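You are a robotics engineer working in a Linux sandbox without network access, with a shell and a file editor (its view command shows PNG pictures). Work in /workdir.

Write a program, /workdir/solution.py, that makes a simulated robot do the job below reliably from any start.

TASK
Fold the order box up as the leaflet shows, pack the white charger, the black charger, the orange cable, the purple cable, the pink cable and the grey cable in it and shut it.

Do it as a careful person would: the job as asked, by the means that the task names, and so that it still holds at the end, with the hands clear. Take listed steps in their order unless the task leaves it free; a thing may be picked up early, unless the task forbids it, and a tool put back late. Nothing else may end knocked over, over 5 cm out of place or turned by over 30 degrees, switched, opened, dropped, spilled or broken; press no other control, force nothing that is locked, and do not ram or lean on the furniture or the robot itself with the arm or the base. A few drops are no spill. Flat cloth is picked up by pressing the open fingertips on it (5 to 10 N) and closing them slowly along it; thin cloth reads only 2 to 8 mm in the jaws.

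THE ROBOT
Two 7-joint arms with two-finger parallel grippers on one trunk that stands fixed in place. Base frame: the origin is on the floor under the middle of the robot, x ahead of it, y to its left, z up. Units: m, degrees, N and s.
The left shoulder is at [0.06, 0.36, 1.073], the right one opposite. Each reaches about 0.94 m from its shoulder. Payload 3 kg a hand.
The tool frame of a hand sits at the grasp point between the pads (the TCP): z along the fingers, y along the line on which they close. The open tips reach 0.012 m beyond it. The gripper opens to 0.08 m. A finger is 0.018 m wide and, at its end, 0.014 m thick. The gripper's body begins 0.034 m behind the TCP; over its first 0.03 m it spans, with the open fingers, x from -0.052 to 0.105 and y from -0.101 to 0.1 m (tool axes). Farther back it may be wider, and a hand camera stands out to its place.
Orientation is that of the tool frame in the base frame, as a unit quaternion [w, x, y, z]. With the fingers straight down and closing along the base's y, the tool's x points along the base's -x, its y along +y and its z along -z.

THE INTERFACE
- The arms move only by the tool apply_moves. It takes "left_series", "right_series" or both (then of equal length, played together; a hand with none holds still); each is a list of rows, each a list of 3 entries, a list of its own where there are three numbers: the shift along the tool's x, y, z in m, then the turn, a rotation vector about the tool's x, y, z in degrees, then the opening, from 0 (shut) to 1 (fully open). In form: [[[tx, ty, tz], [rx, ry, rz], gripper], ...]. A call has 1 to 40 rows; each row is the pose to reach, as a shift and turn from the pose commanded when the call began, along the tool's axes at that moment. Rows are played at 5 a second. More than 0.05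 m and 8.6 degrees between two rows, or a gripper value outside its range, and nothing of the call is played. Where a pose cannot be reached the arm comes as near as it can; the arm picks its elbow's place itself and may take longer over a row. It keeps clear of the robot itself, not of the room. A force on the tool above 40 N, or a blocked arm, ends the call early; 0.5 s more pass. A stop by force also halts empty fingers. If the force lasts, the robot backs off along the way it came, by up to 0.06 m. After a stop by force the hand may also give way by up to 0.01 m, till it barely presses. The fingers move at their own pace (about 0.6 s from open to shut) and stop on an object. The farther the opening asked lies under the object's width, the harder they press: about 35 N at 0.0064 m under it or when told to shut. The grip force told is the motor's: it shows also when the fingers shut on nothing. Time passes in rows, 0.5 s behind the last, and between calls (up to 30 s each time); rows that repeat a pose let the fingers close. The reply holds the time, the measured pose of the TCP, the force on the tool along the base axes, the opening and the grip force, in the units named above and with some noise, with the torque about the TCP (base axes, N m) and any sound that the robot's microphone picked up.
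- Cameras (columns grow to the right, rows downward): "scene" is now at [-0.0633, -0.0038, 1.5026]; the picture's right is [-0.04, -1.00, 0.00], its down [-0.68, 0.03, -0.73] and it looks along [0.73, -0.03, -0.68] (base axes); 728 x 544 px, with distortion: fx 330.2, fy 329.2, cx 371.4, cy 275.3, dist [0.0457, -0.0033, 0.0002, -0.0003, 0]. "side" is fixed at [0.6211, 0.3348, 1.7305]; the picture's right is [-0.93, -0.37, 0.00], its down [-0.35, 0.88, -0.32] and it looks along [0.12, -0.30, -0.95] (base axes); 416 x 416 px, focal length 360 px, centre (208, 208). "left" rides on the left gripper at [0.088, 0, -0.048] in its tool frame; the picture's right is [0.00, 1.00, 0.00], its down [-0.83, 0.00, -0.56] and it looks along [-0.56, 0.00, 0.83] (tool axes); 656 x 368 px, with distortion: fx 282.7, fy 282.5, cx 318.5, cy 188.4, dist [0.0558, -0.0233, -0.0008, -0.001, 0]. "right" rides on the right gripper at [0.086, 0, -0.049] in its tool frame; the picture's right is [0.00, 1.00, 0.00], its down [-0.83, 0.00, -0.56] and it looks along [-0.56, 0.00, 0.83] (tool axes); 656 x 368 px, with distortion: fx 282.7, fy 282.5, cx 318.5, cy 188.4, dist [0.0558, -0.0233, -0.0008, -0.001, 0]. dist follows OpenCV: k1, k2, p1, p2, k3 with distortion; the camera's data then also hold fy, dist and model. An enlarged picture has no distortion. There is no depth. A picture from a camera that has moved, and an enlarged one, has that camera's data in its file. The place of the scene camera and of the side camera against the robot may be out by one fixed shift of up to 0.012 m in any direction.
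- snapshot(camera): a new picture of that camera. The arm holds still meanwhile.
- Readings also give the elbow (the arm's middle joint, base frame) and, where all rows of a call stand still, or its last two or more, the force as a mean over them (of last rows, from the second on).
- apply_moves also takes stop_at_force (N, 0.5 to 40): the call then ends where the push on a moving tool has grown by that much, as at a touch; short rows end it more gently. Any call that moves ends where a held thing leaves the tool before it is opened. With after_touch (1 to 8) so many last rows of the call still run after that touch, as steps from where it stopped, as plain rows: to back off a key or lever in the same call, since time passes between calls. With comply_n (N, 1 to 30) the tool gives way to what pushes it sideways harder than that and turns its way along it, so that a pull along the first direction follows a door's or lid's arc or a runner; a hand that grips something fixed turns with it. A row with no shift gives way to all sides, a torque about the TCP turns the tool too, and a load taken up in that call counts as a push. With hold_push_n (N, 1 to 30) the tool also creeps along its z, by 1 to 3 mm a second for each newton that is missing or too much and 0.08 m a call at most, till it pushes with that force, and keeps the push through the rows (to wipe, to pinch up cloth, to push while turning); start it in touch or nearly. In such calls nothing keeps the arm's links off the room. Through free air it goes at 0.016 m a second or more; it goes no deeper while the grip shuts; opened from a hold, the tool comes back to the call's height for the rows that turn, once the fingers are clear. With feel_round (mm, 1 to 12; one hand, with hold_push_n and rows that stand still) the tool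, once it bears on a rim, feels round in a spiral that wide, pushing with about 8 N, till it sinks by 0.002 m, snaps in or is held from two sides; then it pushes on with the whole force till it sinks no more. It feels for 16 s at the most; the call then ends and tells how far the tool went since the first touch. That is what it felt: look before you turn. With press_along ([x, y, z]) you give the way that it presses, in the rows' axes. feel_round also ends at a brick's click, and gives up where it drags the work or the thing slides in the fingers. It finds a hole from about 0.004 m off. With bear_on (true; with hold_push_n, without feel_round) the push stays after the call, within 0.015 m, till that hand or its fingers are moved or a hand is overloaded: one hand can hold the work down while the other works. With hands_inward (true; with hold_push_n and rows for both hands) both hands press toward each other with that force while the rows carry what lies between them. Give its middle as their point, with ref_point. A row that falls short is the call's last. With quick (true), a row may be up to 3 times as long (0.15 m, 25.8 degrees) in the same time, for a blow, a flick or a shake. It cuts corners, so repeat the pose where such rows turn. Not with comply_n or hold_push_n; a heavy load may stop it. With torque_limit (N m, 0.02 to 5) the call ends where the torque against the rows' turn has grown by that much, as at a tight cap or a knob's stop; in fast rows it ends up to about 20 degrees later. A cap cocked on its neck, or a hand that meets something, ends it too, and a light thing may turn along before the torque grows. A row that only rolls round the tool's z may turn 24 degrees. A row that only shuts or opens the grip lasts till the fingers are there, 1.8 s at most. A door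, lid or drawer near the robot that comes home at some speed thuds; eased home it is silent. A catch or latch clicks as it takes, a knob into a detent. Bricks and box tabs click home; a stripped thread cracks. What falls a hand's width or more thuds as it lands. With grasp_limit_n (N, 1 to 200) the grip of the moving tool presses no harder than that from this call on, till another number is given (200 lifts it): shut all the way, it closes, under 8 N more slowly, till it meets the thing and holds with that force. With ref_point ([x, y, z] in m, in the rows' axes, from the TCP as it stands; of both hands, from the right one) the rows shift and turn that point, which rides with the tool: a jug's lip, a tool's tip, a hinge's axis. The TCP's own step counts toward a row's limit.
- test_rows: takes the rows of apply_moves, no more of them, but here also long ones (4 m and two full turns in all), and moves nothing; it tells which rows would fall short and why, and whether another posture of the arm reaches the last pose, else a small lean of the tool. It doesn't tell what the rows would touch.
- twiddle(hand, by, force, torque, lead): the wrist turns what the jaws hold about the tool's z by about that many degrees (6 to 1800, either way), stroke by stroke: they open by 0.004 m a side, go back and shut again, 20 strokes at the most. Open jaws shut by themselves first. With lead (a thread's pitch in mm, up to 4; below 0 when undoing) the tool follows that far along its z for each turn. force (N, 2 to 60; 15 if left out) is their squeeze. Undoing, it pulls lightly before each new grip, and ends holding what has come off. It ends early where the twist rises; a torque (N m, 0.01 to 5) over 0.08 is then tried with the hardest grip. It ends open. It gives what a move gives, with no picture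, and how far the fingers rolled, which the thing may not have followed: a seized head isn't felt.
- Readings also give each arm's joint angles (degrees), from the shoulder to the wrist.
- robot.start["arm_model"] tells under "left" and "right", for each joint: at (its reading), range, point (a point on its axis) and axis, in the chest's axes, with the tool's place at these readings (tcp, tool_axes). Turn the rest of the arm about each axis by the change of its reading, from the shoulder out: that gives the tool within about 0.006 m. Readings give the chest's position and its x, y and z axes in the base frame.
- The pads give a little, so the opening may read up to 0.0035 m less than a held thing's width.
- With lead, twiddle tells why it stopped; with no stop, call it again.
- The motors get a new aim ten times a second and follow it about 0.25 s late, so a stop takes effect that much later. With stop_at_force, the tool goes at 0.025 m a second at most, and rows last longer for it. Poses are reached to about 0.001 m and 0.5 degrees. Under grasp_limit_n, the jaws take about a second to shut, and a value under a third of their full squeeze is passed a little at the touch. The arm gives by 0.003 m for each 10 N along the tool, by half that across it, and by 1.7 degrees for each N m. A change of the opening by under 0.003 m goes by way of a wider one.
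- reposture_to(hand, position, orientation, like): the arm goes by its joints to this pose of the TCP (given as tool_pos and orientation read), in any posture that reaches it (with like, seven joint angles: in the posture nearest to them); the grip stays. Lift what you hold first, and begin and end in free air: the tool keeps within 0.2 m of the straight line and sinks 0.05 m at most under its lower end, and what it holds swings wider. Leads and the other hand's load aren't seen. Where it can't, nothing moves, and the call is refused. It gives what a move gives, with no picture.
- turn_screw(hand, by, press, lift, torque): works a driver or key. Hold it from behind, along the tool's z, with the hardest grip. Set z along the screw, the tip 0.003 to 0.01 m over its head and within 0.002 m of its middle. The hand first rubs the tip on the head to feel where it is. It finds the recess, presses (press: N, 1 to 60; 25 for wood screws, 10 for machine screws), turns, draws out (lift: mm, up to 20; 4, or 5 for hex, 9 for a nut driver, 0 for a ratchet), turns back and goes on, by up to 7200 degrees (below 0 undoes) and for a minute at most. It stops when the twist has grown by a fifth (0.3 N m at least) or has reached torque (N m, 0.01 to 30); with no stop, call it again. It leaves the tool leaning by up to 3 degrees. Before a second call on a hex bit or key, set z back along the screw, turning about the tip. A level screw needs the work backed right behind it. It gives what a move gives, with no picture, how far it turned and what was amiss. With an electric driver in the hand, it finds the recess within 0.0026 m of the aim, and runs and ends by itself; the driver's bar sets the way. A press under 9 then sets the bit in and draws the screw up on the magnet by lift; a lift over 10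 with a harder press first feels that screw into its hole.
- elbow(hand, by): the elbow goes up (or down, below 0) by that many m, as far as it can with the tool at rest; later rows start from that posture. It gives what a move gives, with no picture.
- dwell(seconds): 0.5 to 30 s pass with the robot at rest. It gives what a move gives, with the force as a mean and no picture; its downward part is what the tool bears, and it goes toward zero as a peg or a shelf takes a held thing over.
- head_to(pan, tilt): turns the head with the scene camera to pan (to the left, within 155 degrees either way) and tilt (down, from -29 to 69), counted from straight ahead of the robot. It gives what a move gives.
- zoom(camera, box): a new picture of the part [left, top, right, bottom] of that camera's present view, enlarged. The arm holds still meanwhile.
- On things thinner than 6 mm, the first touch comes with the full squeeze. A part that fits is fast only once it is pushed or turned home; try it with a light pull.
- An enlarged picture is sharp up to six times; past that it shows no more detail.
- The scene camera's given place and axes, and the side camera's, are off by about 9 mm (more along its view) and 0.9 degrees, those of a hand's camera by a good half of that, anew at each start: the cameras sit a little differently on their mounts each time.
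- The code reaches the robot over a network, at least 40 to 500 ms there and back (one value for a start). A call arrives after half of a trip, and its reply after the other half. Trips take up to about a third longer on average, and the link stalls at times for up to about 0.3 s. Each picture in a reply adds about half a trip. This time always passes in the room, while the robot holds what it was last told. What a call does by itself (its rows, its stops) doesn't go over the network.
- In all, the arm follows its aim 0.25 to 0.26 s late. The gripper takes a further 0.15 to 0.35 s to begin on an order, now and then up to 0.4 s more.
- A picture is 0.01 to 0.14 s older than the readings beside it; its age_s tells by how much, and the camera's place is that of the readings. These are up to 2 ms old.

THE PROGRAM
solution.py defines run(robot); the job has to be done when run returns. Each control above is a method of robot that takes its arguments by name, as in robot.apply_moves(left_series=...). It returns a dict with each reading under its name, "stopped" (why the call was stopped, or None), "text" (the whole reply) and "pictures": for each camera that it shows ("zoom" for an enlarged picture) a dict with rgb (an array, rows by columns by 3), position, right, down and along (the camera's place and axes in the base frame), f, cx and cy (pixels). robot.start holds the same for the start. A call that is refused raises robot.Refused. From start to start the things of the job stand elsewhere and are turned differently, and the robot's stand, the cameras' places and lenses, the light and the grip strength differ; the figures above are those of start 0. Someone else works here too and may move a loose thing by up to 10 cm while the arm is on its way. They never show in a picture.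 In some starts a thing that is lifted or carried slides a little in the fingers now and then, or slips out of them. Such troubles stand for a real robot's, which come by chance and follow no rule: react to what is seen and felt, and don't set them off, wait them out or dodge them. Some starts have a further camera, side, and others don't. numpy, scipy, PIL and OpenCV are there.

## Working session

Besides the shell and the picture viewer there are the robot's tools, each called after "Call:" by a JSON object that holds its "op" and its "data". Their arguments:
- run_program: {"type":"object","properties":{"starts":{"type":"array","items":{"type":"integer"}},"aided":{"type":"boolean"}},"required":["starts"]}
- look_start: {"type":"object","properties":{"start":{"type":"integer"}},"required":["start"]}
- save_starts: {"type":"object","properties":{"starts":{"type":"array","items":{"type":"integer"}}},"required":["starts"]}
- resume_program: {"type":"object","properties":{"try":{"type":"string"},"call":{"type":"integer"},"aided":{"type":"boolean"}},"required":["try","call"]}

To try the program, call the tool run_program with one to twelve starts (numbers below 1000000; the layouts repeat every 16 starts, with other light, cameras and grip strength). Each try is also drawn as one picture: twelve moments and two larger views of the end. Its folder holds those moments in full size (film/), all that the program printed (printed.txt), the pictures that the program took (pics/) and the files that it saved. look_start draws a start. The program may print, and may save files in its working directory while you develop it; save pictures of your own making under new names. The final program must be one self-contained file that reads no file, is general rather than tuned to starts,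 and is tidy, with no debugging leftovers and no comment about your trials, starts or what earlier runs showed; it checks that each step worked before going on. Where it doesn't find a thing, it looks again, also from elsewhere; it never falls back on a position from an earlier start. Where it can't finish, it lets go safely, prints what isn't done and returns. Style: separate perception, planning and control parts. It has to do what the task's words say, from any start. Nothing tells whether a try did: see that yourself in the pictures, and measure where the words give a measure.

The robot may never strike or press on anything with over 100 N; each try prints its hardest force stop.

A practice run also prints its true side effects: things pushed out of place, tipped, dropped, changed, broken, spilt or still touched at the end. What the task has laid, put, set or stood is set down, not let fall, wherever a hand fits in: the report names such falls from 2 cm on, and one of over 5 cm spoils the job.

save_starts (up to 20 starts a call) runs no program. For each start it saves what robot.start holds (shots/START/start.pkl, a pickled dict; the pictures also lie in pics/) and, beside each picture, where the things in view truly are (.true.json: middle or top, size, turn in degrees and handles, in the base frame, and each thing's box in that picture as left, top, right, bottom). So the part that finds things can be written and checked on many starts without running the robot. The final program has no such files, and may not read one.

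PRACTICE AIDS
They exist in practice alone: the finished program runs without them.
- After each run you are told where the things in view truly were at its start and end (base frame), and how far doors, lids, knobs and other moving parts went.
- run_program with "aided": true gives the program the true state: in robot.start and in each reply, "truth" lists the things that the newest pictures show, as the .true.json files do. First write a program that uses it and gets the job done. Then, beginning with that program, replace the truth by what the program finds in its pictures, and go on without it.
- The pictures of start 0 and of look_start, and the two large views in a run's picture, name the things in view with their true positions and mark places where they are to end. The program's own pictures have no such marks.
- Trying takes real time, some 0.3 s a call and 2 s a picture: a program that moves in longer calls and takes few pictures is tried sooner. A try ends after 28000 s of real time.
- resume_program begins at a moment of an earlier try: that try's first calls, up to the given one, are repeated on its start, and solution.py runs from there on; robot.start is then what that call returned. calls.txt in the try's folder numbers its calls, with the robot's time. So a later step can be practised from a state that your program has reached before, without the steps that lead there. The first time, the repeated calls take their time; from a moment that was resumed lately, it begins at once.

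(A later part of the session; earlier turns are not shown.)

View /tmp/a.png

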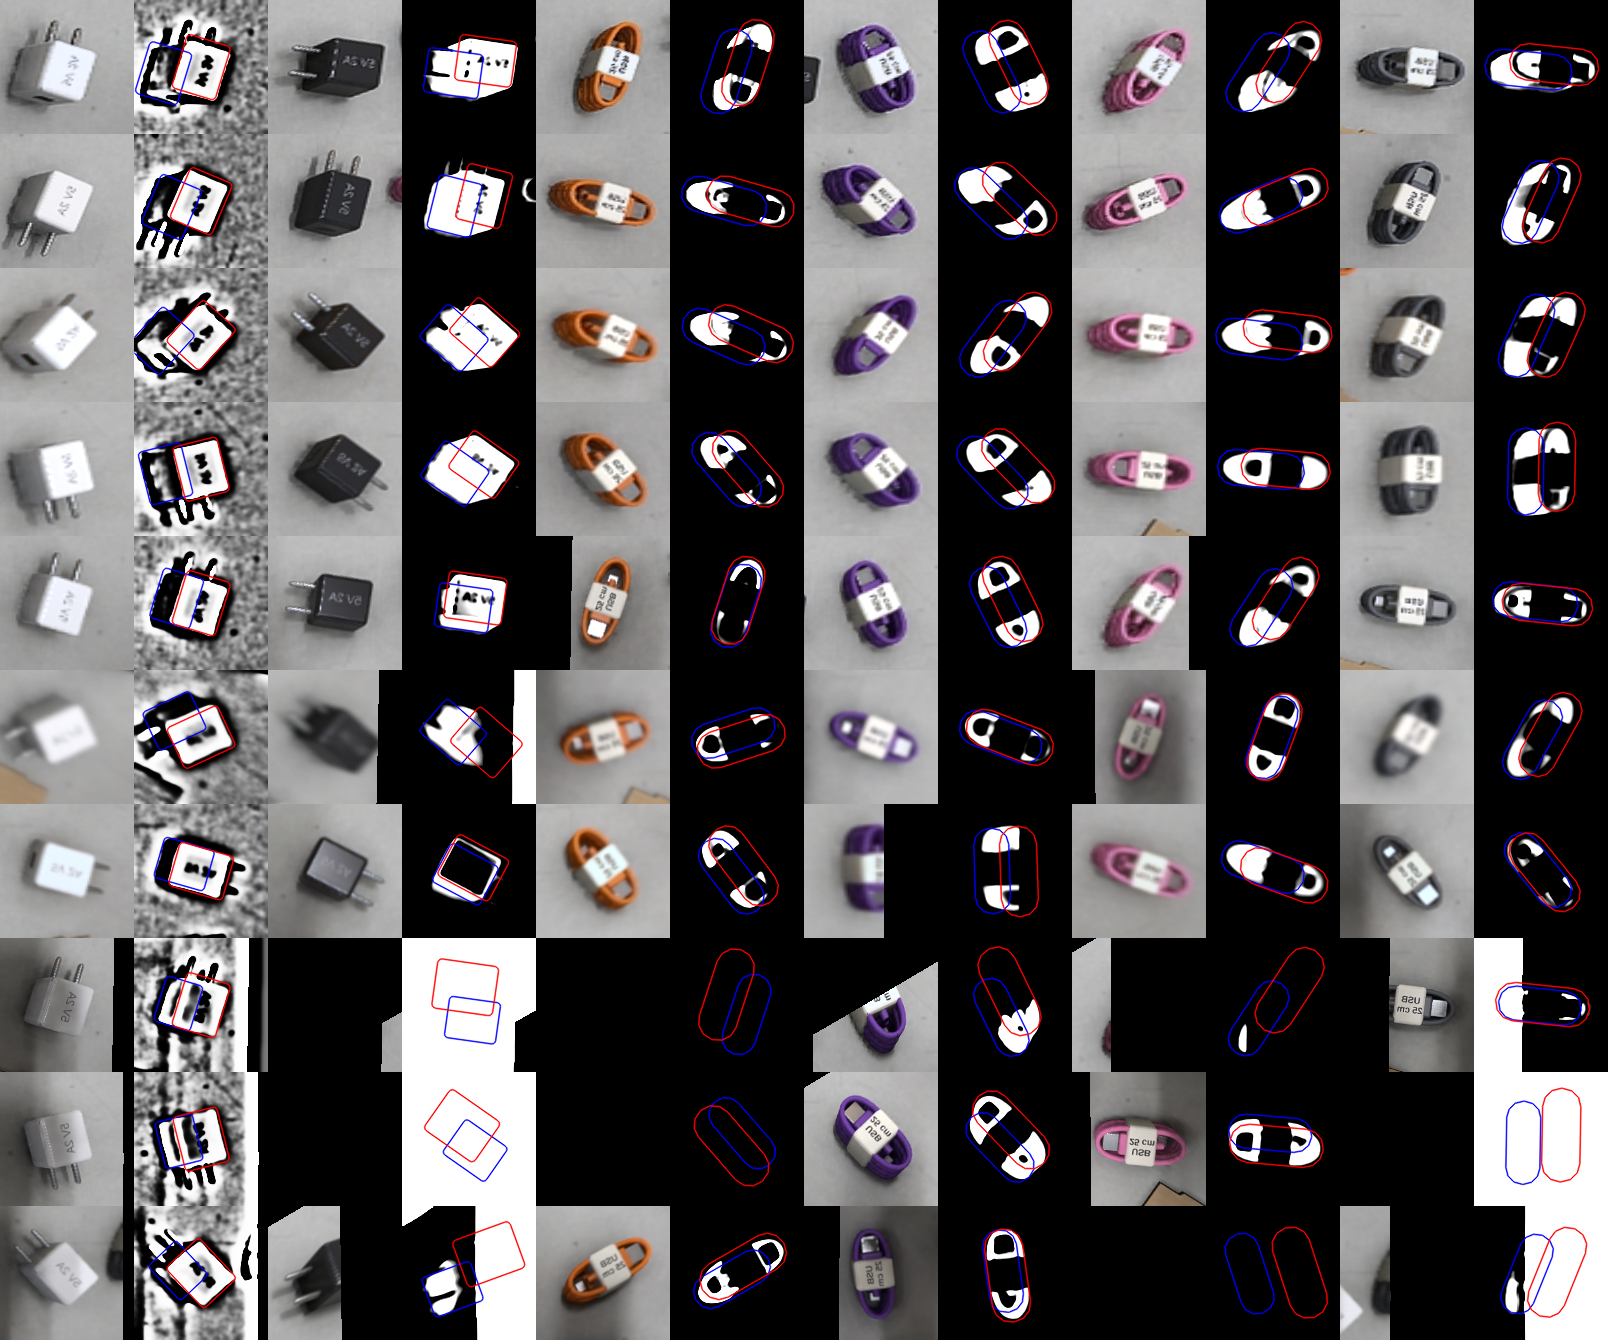

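```bash
cd /workdir && ls -la . src dev && cat src/a_geometry.py src/b1_model.py
```

```text
.:
total 48
drwxr-xr-x  8 agent agent  4096 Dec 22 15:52 .
drwxr-xr-x 22 root  root   4096 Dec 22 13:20 ..
drwxr-xr-x  2 agent agent  4096 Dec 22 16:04 dev
drwxr-xr-x  2 agent agent  4096 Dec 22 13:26 pics
drwxr-xr-x 59 agent agent  4096 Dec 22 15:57 runs
drwxr-xr-x 18 agent agent  4096 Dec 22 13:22 shots
-rw-r--r--  1 agent agent 12830 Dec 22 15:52 solution.py
drwxr-xr-x  2 agent agent  4096 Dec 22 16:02 src
drwxr-xr-x  3 agent agent  4096 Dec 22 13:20 start0

dev:
total 132
drwxr-xr-x 2 agent agent 4096 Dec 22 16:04 .
drwxr-xr-x 8 agent agent 4096 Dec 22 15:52 ..
-rw-r--r-- 1 agent agent 1425 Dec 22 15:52 c1.py
-rw-r--r-- 1 agent agent 2611 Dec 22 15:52 dbg.py
-rw-r--r-- 1 agent agent  845 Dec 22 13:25 e1.py
-rw-r--r-- 1 agent agent  813 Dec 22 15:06 e10.py
-rw-r--r-- 1 agent agent 2304 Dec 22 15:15 e11.py
-rw-r--r-- 1 agent agent 1650 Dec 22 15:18 e12.py
-rw-r--r-- 1 agent agent 1178 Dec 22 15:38 e13.py
-rw-r--r-- 1 agent agent 1371 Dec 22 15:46 e14.py
-rw-r--r-- 1 agent agent 1859 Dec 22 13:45 e2.py
-rw-r--r-- 1 agent agent 1620 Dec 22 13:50 e3.py
-rw-r--r-- 1 agent agent 1640 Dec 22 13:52 e4.py
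-rw-r--r-- 1 agent agent 1196 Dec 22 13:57 e5.py
-rw-r--r-- 1 agent agent  881 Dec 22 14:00 e6.py
-rw-r--r-- 1 agent agent 1065 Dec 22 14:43 e7.py
-rw-r--r-- 1 agent agent  691 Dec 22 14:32 e8.py
-rw-r--r-- 1 agent agent 1203 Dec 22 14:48 e9.py
-rw-r--r-- 1 agent agent 2034 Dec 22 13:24 kin.py
-rw-r--r-- 1 agent agent  416 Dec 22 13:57 lay.py
-rwxr-xr-x 1 agent agent  187 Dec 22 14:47 lg
-rw-r--r-- 1 agent agent 4522 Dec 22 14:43 lib0.py
-rw-r--r-- 1 agent agent 8933 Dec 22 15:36 lib1.py
-rw-r--r-- 1 agent agent  521 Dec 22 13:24 mont.py
-rw-r--r-- 1 agent agent 1393 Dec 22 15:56 off.py
-rw-r--r-- 1 agent agent 1062 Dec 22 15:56 t.py
-rw-r--r-- 1 agent agent 1250 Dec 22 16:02 t2.py
-rw-r--r-- 1 agent agent 1467 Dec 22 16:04 t3.py
-rw-r--r-- 1 agent agent  769 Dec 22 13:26 vis.py
-rw-r--r-- 1 agent agent  678 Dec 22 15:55 vw.py

src:
total 52
drwxr-xr-x 2 agent agent  4096 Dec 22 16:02 .
drwxr-xr-x 8 agent agent  4096 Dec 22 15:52 ..
-rw-r--r-- 1 agent agent  3669 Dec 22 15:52 a_geometry.py
-rw-r--r-- 1 agent agent  4298 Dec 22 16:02 b1_model.py
-rw-r--r-- 1 agent agent 12810 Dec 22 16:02 b2_perception.py
-rw-r--r-- 1 agent agent  4774 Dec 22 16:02 b3_items.py
-rw-r--r-- 1 agent agent  5125 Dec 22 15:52 d_control.py
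"""Folds the order box, packs the chargers and the cables and shuts it.

Lengths are in mm and angles in degrees. Heights called z are counted from the table
top. The box frame sits under the middle of the box's base, with y towards the lid.
"""
import re
from collections import namedtuple

import cv2
import numpy as np
from scipy.spatial.transform import Rotation

# ======================================================================================
# Geometry
# ======================================================================================

HANDS = ("left", "right")
X, Y, Z = np.eye(3)
FINGERS_DOWN = np.diag([-1.0, 1.0, -1.0])
TIP = 12.2            # from the TCP to the finger tips
FINGER_HALF = 8.6     # half the width of a finger
FINGER_THICK = 13.3
FULL_GAP = 80.0

Pose = namedtuple("Pose", "p R gap")


class Failed(Exception):
    """A step did not work."""


def sin(degrees):
    return np.sin(np.radians(degrees))


def cos(degrees):
    return np.cos(np.radians(degrees))


def heading(v):
    return float(np.degrees(np.arctan2(v[1], v[0])))


def towards(degrees):
    return np.array([cos(degrees), sin(degrees)])


def wrap(degrees, period=360.0):
    return (degrees + period / 2) % period - period / 2


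def unit(v):
    return np.asarray(v, float) / np.linalg.norm(v)


def turn(axis, degrees):
    x, y, z = unit(axis)
    k = np.array([[0, -z, y], [z, 0, -x], [-y, x, 0]])
    return np.eye(3) + sin(degrees) * k + (1 - cos(degrees)) * k @ k


def turn_vector(R):
    return np.degrees(Rotation.from_matrix(R).as_rotvec())


def between(a, b, share):
    swing = Rotation.from_rotvec(np.radians(turn_vector(a.R.T @ b.R)) * share)
    return Pose(a.p + (b.p - a.p) * share, a.R @ swing.as_matrix(),
                a.gap + (b.gap - a.gap) * share)


def shifted(pose, shift):
    return pose._replace(p=pose.p + shift)


class Frame:
    """A level frame that lies on the table."""

    def __init__(self, x, y, height, yaw=0.0):
        self.origin = np.array([x, y, height], float)
        self.xy = self.origin[:2]
        self.yaw = float(yaw)
        self.R = turn(Z, yaw)

    def to_base(self, points):
        return self.origin + np.asarray(points, float) @ self.R.T

    def from_base(self, points):
        return (np.asarray(points, float) - self.origin) @ self.R

    def moved(self, x=0.0, y=0.0, yaw=0.0):
        return Frame(*self.to_base([x, y, 0]), self.yaw + yaw)

    def blend(self, other, share):
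        return Frame(*(self.origin + (other.origin - self.origin) * share),
                     self.yaw + wrap(other.yaw - self.yaw) * share)

    def near(self, other, distance, angle):
        return (np.linalg.norm(self.xy - other.xy) <= distance
                and abs(wrap(self.yaw - other.yaw)) <= angle)

    def down(self, x, y, z, yaw=0.0, gap=0.0, about_x=0.0, about_y=0.0, edge=(0, 0)):
        """Pose of a hand that points down, leaning about the frame's x and y axes.

        The point of the tips that lies `edge` beside their middle is put at (x, y, z).
        At yaw 0 the fingers close along y and the camera is on the side of -x.
        """
        lean = turn(X, about_x) @ turn(Y, about_y)
        tcp = np.array([x, y, z]) + lean @ [-edge[0], -edge[1], TIP]
        return Pose(self.to_base(tcp), self.R @ lean @ turn(Z, yaw) @ FINGERS_DOWN, gap)

    def aimed(self, tips, along, camera_side, gap):
        """Pose of a hand whose fingers end at `tips` and point `along`."""
        z = unit(along)
        x = unit(camera_side - z * (z @ camera_side))
        return Pose(self.to_base(tips - z * TIP),
                    self.R @ np.stack([x, np.cross(z, x), z], axis=1), gap)


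# ======================================================================================
# The things of the job
# ======================================================================================

CARD = 3.0
WALL = 50.0
HALF_X, HALF_Y = 91.5, 86.5
EAR_Y = 83.3
FRONT_EDGE = -191.4
LID_LENGTH, LID_HALF = 163.5, 87.0
FLAP_LENGTH = 42.0
SIGNS = (-1, 1)

Panel = namedtuple("Panel", "parent hinge outward outline")


def make_panels():
    """The panels of the flat blank, each after the one it hangs on."""
    panels = {}

    def add(name, parent, outward, outline):
        points = np.array(outline, float)
        hinge = np.r_[points[0], CARD / 2]
        if cv2.contourArea(points.astype(np.float32), oriented=True) < 0:
            points = points[::-1]
        panels[name] = Panel(parent, hinge, outward, points)

    def strip(half, start, end):
        return [(-half, start), (half, start), (half, end), (-half, end)]

    add("base", None, Y, strip(HALF_X, -HALF_Y, HALF_Y))
    add("front", "base", -Y, strip(93, -HALF_Y, -137))
    add("rim", "front", -Y, strip(89, -137, -144))
    add("inner", "rim", -Y, [(-89, -144), (89, -144), (86.6, FRONT_EDGE), (-86.6, FRONT_EDGE)])
    add("back", "base", Y, strip(HALF_X, HALF_Y, 136.5))
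    add("lid", "back", Y, strip(LID_HALF, 136.5, 300))
    add("flap", "lid", Y, [(-82, 300), (82, 300), (77.5, 323), (70, 341.2), (-70, 341.2),
                           (-77.5, 323)])
    for sx in SIGNS:
        add(("tab", sx), "inner", -Y, np.add(strip(17.5, FRONT_EDGE, -194.5), (sx * 49.5, 0)))
        add(("side", sx), "base", sx * X, np.multiply(
            [(HALF_X, -EAR_Y), (141.5, -EAR_Y), (141.5, EAR_Y), (HALF_X, EAR_Y)], (sx, 1)))
        add(("wing", sx), "lid", sx * X, np.multiply(
            [(LID_HALF, 142), (103, 149), (118.5, 167.7), (129, 190), (129, 276.2),
             (LID_HALF, 292.4)], (sx, 1)))
        for sy in SIGNS:
            end = 141.8 - 1.3 * sy
            add(("ear", sx, sy), ("side", sx), sy * Y, np.multiply(
                [(94, EAR_Y), (139.6, EAR_Y), (139.6, end - 18.5), (129.5, end), (94, end)],
                (sx, sy)))
    return panels


PANELS = make_panels()


class Box(namedtuple("Box", "frame folds")):
    """Where the box is, and by how much each panel is folded up."""

    def folded(self, folds):
        return Box(self.frame, {**self.folds, **folds})

    def placements(self):
        """For each panel the turn and the shift from the flat blank to the base frame."""
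        placed = {None: (self.frame.R, self.frame.origin)}
        for name, panel in PANELS.items():
            R, t = placed[panel.parent]
            if self.folds.get(name):
                fold = turn(np.cross(panel.outward, Z), self.folds[name])
                R, t = R @ fold, R @ (panel.hinge - fold @ panel.hinge) + t
            placed[name] = (R, t)
        return placed


def both(kind, angle):
    return {(kind, sx): angle for sx in SIGNS}


Kind = namedtuple("Kind", "length width height corner prongs")
CHARGER = Kind(length=42.0, width=34.0, height=24.0, corner=3.0, prongs=17.0)
CABLE = Kind(length=66.0, width=27.0, height=18.0, corner=13.0, prongs=0.0)
GOODS = {"white charger": CHARGER, "black charger": CHARGER, "orange cable": CABLE,
         "purple cable": CABLE, "pink cable": CABLE, "grey cable": CABLE}


def rounded(length, width, corner):
    angles = (np.arange(16) // 4 * 90 + np.arange(16) % 4 * 30).astype(float)
    middles = np.sign(towards(np.arange(16) // 4 * 90 + 45).T) * [length / 2 - corner,
                                                                 width / 2 - corner]
    return middles + corner * towards(angles).T


class Item(namedtuple("Item", "name xy yaw")):
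    """A charger or a cable: the middle of its body, and where its prongs point."""

    @property
    def kind(self):
        return GOODS[self.name]

    def place(self, points):
        return self.xy + np.asarray(points) @ turn(Z, self.yaw)[:2, :2].T

    def body(self):
        return self.place(rounded(self.kind.length, self.kind.width, self.kind.corner))

    def outline(self):
        if not self.kind.prongs:
            return self.body()
        end = self.kind.length / 2 + self.kind.prongs
        return np.r_[self.place([(end, -12), (end, 12)]), self.body()[1:-1]]
```

```bash
cd /workdir && cat src/b2_perception.py src/b3_items.py
```

```text
# ======================================================================================
# Perception: pictures
# ======================================================================================

class View:
    """A picture with its camera. `mount` is the camera's error: a shift and a turn."""

    def __init__(self, camera, picture, mount):
        self.camera = camera
        self.picture = picture
        self.rgb = np.asarray(picture["rgb"], np.float32)
        self.mount_at(mount)

    def mount_at(self, mount):
        axes = np.array([self.picture[k] for k in ("right", "down", "along")], float)
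        self.mount = np.array(mount, float)
        self.position = np.array(self.picture["position"]) * 1000 + self.mount[:3] @ axes
        self.axes = Rotation.from_rotvec(np.radians(self.mount[3:])).as_matrix() @ axes

    def project(self, points):
        seen = (np.asarray(points) - self.position) @ self.axes.T
        x, y = (np.clip(seen[..., i] / np.maximum(seen[..., 2], 1.0), -8, 8) for i in (0, 1))
        k1, k2, p1, p2, k3 = self.picture.get("dist", np.zeros(5))
        r = np.minimum(x * x + y * y, 2.2)
        radial = 1 + r * (k1 + r * (k2 + r * k3))
        u = x * radial + 2 * p1 * x * y + p2 * (r + 2 * x * x)
        v = y * radial + 2 * p2 * x * y + p1 * (r + 2 * y * y)
        f = self.picture["f"]
        return np.stack([f * u + self.picture["cx"] - 0.5,
                         self.picture.get("fy", f) * v + self.picture["cy"] - 0.5], axis=-1)

    def shows(self, pixels, border=2):
        rows, columns = self.rgb.shape[:2]
        if self.camera in HANDS:
            rows = 0.72 * rows    # the fingers fill the rest
        u, v = pixels[..., 0], pixels[..., 1]
        return (u > border) & (u < columns - 1 - border) & (v > border) & (v < rows - border)

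    def read(self, image, pixels):
        pixels = pixels.astype(np.float32)
        return cv2.remap(image, pixels[..., 0], pixels[..., 1], cv2.INTER_LINEAR,
                         borderMode=cv2.BORDER_REPLICATE)

    def balance(self, height):
        """Takes the colour cast out, with the table as grey, and marks what is card."""
        pixels = self.project(Plan((560, 860), (-420, 420), 6.0).points(height))
        colours = self.read(cv2.blur(self.rgb, (3, 3)), pixels)[self.shows(pixels)]
        if len(colours) < 50:
            colours = self.rgb[::6, ::6].reshape(-1, 3)
        colours = colours[colours[:, 1] >= 0.7 * np.percentile(colours[:, 1], 80)] + 1
        colours = colours[colours[:, 2] >= np.percentile(colours[:, 2], 88)]
        grey = np.median(colours, axis=0)
        self.colour = self.rgb / grey.astype(np.float32)
        self.tan = self.colour[..., 0] - self.colour[..., 2]
        red, green, blue = cv2.split(cv2.GaussianBlur(self.colour, (0, 0), 1.0))
        warmth = (red - blue) / (red + 0.02)
        yellow = (green - blue) / np.maximum(red - blue, 0.02)
        self.card = ((warmth > 0.22) & (warmth < 0.66) & (red - blue > 0.085)
                     & (yellow > 0.3) & (yellow < 0.85)).astype(np.float32)


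class Plan:
    """A grid over a part of the table. Its rows run along y and its columns along x."""

    def __init__(self, x_range, y_range, cell):
        self.corner = np.array([x_range[0], y_range[0]], float)
        self.cell = cell
        self.xy = np.stack(np.meshgrid(np.arange(*x_range, cell), np.arange(*y_range, cell)), -1)

    def points(self, height):
        return np.dstack([self.xy, np.full(self.xy.shape[:2], height)])

    def of(self, view, image, height, unseen=0.0):
        """The image as it would look from above if all of it lay at that height."""
        pixels = view.project(self.points(height))
        flat = view.read(image, pixels)
        flat[~view.shows(pixels)] = unseen
        return flat

    def mask(self, outlines):
        return fill([(o - self.corner) / self.cell for o in outlines], self.xy.shape[:2])


def fill(outlines, shape):
    mask = np.zeros(shape, np.uint8)
    for outline in outlines:
        hull = cv2.convexHull(np.round(np.asarray(outline) * 8).astype(np.int32))
        cv2.fillConvexPoly(mask, hull, 1, shift=3)
    return mask


def disc(radius):
    size = 2 * int(round(radius)) + 1
    return cv2.getStructuringElement(cv2.MORPH_ELLIPSE, (size, size))


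def shadow(view, points, height):
    """Where the rays from the camera through the points meet a level plane."""
    rays = points - view.position
    return (view.position + rays * (height - view.position[2]) / rays[:, 2:])[:, :2]


# ======================================================================================
# Perception: the box
# ======================================================================================

def faces(view, box):
    """For each panel its placement and the level of the face that the camera sees."""
    for name, (R, t) in box.placements().items():
        if name is not None:
            yield name, R, t, CARD if (view.position - t) @ R[:, 2] > CARD / 2 else 0.0


def raised(points, level):
    return np.c_[points, np.full(len(points), level)]


def face_outlines(view, box):
    return [raised(PANELS[name].outline, level) @ R.T + t for name, R, t, level in faces(view, box)]


def meets_box(view, box, points):
    """Tells which rays from the camera through the points meet a panel."""
    met = np.zeros(len(points), bool)
    for name, R, t, level in faces(view, box):
        eye, rays = (view.position - t) @ R, (points - view.position) @ R
        spots = eye[:2] + rays[:, :2] * (level - eye[2]) / (rays[:, 2:] + 1e-9)
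        outline = PANELS[name].outline
        inside = np.ones(len(points), bool)
        for a, b in zip(outline, np.roll(outline, -1, axis=0)):
            inside &= (spots - a) @ unit([b[1] - a[1], a[0] - b[0]]) < 1.6
        met |= inside
    return met


class Rim:
    """Points on the box's outline in one view, matched to the edges in the picture."""

    def __init__(self, view, box, reach):
        self.view = view
        names, flat, along, out = [], [], [], []
        for index, (name, R, t, level) in enumerate(faces(view, box)):
            outline = raised(PANELS[name].outline, level)
            if abs(unit(R @ outline.mean(0) + t - view.position) @ R[:, 2]) < 0.15:
                continue
            for a, b in zip(outline, np.roll(outline, -1, axis=0)):
                for s in np.arange(3.0, np.linalg.norm(b - a) - 2.5, 5.0):
                    names.append(index)
                    flat.append(a + unit(b - a) * s)
                along += [R @ unit(b - a)] * (len(flat) - len(along))
                out += [R @ np.cross(unit(b - a), Z)] * (len(flat) - len(out))
        self.panel, self.flat = np.array(names), np.array(flat)
        points = self.points(box)
        side = np.cross(along, points - view.position)
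        side *= (np.sign(np.sum(side * out, 1)) / np.linalg.norm(side, axis=1))[:, None]
        pixels = view.project(points)
        self.across = view.project(points + side) - pixels    # pixels for each mm
        self._keep(view.shows(pixels, 5) & ~meets_box(view, box, points + 2.5 * side)
                   & ~meets_box(view, box, points + 7 * side))
        self.expected = len(self.flat)
        self.edge = view.project(self.points(box))
        if self.expected:
            self._match(reach)

    def points(self, box):
        placed = box.placements()
        R, t = (np.array([placed[name][i] for name in PANELS])[self.panel] for i in (0, 1))
        return np.einsum("nij,nj->ni", R, self.flat) + t

    def misses(self, box):
        """How far each point lies from its edge, in mm."""
        offset = self.view.project(self.points(box)) - self.edge
        return np.sum(offset * self.across, 1) / np.sum(self.across ** 2, 1)

    def _keep(self, chosen):
        self.panel, self.flat = self.panel[chosen], self.flat[chosen]
        self.across = self.across[chosen]

    def _match(self, reach):
        view, rows = self.view, np.arange(self.expected)
        scale = np.linalg.norm(self.across, axis=1, keepdims=True)
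        span = np.clip(reach * scale, 2.5, 45.0)
        steps = np.arange(-2 * int(span.max()) - 10, 2 * int(span.max()) + 11) / 2
        pixels = self.edge[:, None] + steps[:, None] * (self.across / scale)[:, None]
        tan = view.read(cv2.GaussianBlur(view.tan, (0, 0), 0.9), pixels)
        inner, outer = np.roll(tan, 6, 1), np.roll(tan, -7, 1)
        drop = (np.roll(tan, 2, 1) - np.roll(tan, -2, 1))
        fits = ((np.roll(view.read(view.card, pixels), 6, 1) > 0.5) & (outer < 0.5 * inner)
                & (abs(steps) <= span) & view.shows(pixels)
                & (drop >= np.roll(drop, 1, 1)) & (drop > np.roll(drop, -1, 1)))
        best = np.argmax(np.where(fits, drop * (1 - 0.4 * abs(steps) / span), -1), 1)
        before, at, after = (drop[rows, best + k] for k in (-1, 0, 1))
        fine = 0.25 * (before - after) / np.minimum(before - 2 * at + after, -1e-6)
        found = fits[rows, best]
        self.edge = (self.edge + (steps[best] + fine)[:, None] * self.across / scale)[found]
        self._keep(found)


def fit_box(views, box, hinges=(), cameras=(), place=True, height=False, reach=12.0):
    """Fits the box's outline to the pictures.

    Free are the box's place, the height of the table, the named hinges and the mounts
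    of the named cameras. Gives the box and the share of its outline that was found.
    """
    spread = np.array([30.0 * place] * 2 + [30.0 * height, 10.0 * place] + [15.0] * len(hinges)
                      + [12.0, 12.0, 12.0, 1.0, 1.0, 1.0] * len(cameras))
    free = np.flatnonzero(spread)
    start, mounts = box, [view.mount for view in views]

    def apply(values):
        for view, mount in zip(views, mounts):
            if view.camera in cameras:
                first = 4 + len(hinges) + 6 * cameras.index(view.camera)
                view.mount_at(mount + values[first:first + 6])
        frame = Frame(*(start.frame.origin + values[:3]), start.frame.yaw + values[3])
        return Box(frame, start.folds).folded(
            {name: start.folds.get(name, 0.0) + v for name, v in zip(hinges, values[4:])})

    def misses(values):
        moved = apply(values)
        return np.concatenate([rim.misses(moved) for rim in rims])

    values = np.zeros(len(spread))
    for span in np.r_[reach, np.geomspace(reach, 3.0, 4)]:
        box = apply(values)
        rims = [Rim(view, box, span) for view in views]
        miss = misses(values)
        if len(miss) < 15:
            return box, 0.0
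        slopes = np.stack([(misses(values + 0.05 * np.eye(len(values))[i]) - miss) / 0.05
                           for i in free], axis=1)
        prior, change = np.diag(2.0 / spread[free] ** 2), np.zeros(len(free))
        for tolerance in np.geomspace(span, max(span / 6, 0.8), 8):
            weighted = slopes.T / (1 + ((miss + slopes @ change) / tolerance) ** 2) ** 2
            change = -np.linalg.solve(weighted @ slopes + prior,
                                      weighted @ miss + prior @ values[free])
        values[free] += change
    found = np.sum(abs(misses(values)) < 2.0) / sum(rim.expected for rim in rims)
    return apply(values), float(found)


def search_box(view, box, yaws):
    """Looks for the box, folded as it is, all over the table."""
    height = box.frame.origin[2]
    plan, patch = Plan((330, 1000), (-520, 760), 5.0), Plan((-380, 385), (-380, 385), 5.0)
    evidence = plan.of(view, view.card - 0.4, height)
    allowed = (abs(plan.xy[..., 0] - 700) < 200) & (abs(plan.xy[..., 1] - 100) < 400)
    best, found = -np.inf, box
    for yaw in yaws:
        turned = box._replace(frame=Frame(*box.frame.origin, yaw))
        shape = patch.mask([shadow(view, outline, height) - box.frame.xy
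                            for outline in face_outlines(view, turned)])
        kernel = 2.0 * shape - cv2.dilate(shape, disc(3))
        score = np.where(allowed, cv2.filter2D(evidence, -1, kernel,
                                               borderType=cv2.BORDER_CONSTANT), -np.inf)
        if score.max() > best:
            best, at = score.max(), np.unravel_index(score.argmax(), score.shape)
            found = box._replace(frame=Frame(*plan.xy[at], height, yaw))
    return found


def likeliest(views, boxes):
    """The index of that shape of the box which best covers the card in the pictures."""
    scores = np.zeros(len(boxes))
    for view in views:
        rows, columns = view.card.shape
        evidence = (view.card - 0.5) * view.shows(np.dstack(np.meshgrid(range(columns), range(rows))))
        for i, box in enumerate(boxes):
            shape = fill([view.project(o) for o in face_outlines(view, box)], view.card.shape)
            scores[i] += evidence[shape > 0].sum()
    return int(np.argmax(scores))


# ======================================================================================
# Perception: the goods and the table
# ======================================================================================

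def ramp(values, low, high):
    return np.clip((values - low) / (high - low), 0, 1).astype(np.float32)


def evidence_of(name, colour, cell):
    """For each cell of a plan view, how much it looks like a part of that item."""
    red, green, blue = cv2.split(cv2.GaussianBlur(colour, (0, 0), 0.9 / cell) + 0.03)
    if name == "white charger":
        level = np.log(green + blue)
        return np.tanh((level - cv2.GaussianBlur(level, (0, 0), 4.0 / cell)) / 0.025)
    if name == "orange cable":
        return ramp(red / blue, 2.3, 3.0) * ramp(red / green, 1.45, 1.7)
    if name == "pink cable":
        return (ramp(red / green, 1.25, 1.5) * ramp(blue / green, 1.02, 1.12)
                * ramp(red / blue, 1.0, 1.15))
    if name == "purple cable":
        return (ramp(blue / green, 1.35, 1.7) * ramp(red / green, 1.05, 1.25)
                * ramp(blue / red, 1.0, 1.15))
    most, least = np.maximum(red, blue), np.minimum(green, np.minimum(red, blue))
    around = cv2.medianBlur(np.clip(most * 160, 40, 255).astype(np.uint8),
                            2 * int(45 / cell) + 1) / 160
    return ramp(most / around, 0.62, 0.45) * ramp(most / least, 1.65, 1.4)


def pattern_of(item, slant, cell):
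    """What the item's evidence should look like; `slant` is its shift for each mm of height."""
    patch = Plan(*[(-cell * (60 // cell), cell * (60 // cell + 0.5))] * 2, cell)
    item = item._replace(xy=np.zeros(2))
    lift = slant * item.kind.height / 2
    if item.name == "white charger":
        shape = patch.mask([item.body()])
        inside = shape - cv2.erode(shape, disc(3 / cell))
        outside = cv2.dilate(shape, disc(3 / cell)) - shape
        return (inside / inside.sum() - outside / outside.sum()) * 0.62
    shape = patch.mask([np.r_[item.body() + lift, item.body() - lift]])
    outside = cv2.dilate(shape, disc(6 / cell)) - shape
    if item.kind is CHARGER:
        return shape / shape.sum() - outside / outside.sum()
    band = item.place(rounded(20, item.kind.width, 1))
    coil = shape * (1 - patch.mask([np.r_[band + lift, band - lift]]))
    coil = coil * (1 - 0.6 * cv2.erode(shape, disc(8 / cell)))
    label = patch.mask([item.place(rounded(15, 20, 1)) + lift])
    return 1.2 * coil / coil.sum() - outside / outside.sum() - 0.6 * label / label.sum()


def match_item(view, name, height, plan, yaws, allowed=None):
    """The best place for the item in a part of the table, and how well it fits there."""
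    level = height + GOODS[name].height * (1.0 if name == "white charger" else 0.5)
    pixels = view.project(plan.points(level))
    evidence = evidence_of(name, view.read(view.colour, pixels), plan.cell) * view.shows(pixels)
    slant = (plan.xy.mean((0, 1)) - view.position[:2]) / (view.position[2] - level)
    best, found = -np.inf, None
    for yaw in yaws:
        score = cv2.filter2D(evidence, -1, pattern_of(Item(name, None, yaw), slant, plan.cell))
        if allowed is not None:
            score[~allowed] = -1
        if score.max() > best:
            best = float(score.max())
            found = Item(name, plan.xy[np.unravel_index(score.argmax(), score.shape)], yaw)
    return found, best


def find_item(view, name, height, x_range, y_range, barred=()):
    """The item within those ranges and outside the barred outlines, or None."""
    plan = Plan(np.add(x_range, (-50, 50)), np.add(y_range, (-50, 50)), 2.0)
    allowed = np.zeros(plan.xy.shape[:2], bool)
    allowed[25:-25, 25:-25] = True
    item, _ = match_item(view, name, height, plan, range(0, 180, 10),
                         allowed & (plan.mask(barred) == 0))
    plan = Plan(item.xy[0] + [-70, 70], item.xy[1] + [-70, 70], 1.0)
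    item, score = match_item(view, name, height, plan, item.yaw + np.arange(-12, 13, 2.0),
                             np.linalg.norm(plan.xy - item.xy, axis=-1) < 10)
    find_item.score = score
    if score < 0.5:
        return None
    if item.kind.prongs:
        item = max((item, item._replace(yaw=item.yaw + 180)),
                   key=lambda option: prong_contrast(view, option, height))
    return item


def prong_contrast(view, item, height):
    along, across = np.meshgrid(np.arange(27.0, 40.0), np.arange(-14.0, 15.0))
    spots = item.place(np.stack([along, across], -1))
    spots = np.dstack([spots, np.full(along.shape, height + item.kind.height / 2)])
    green = view.read(cv2.GaussianBlur(view.colour[..., 1], (0, 0), 0.7), view.project(spots))
    lines = abs(2 * green[2:-2] - green[:-4] - green[4:]).mean(1)
    return min(lines[:7].mean(), lines[-7:].mean())
```

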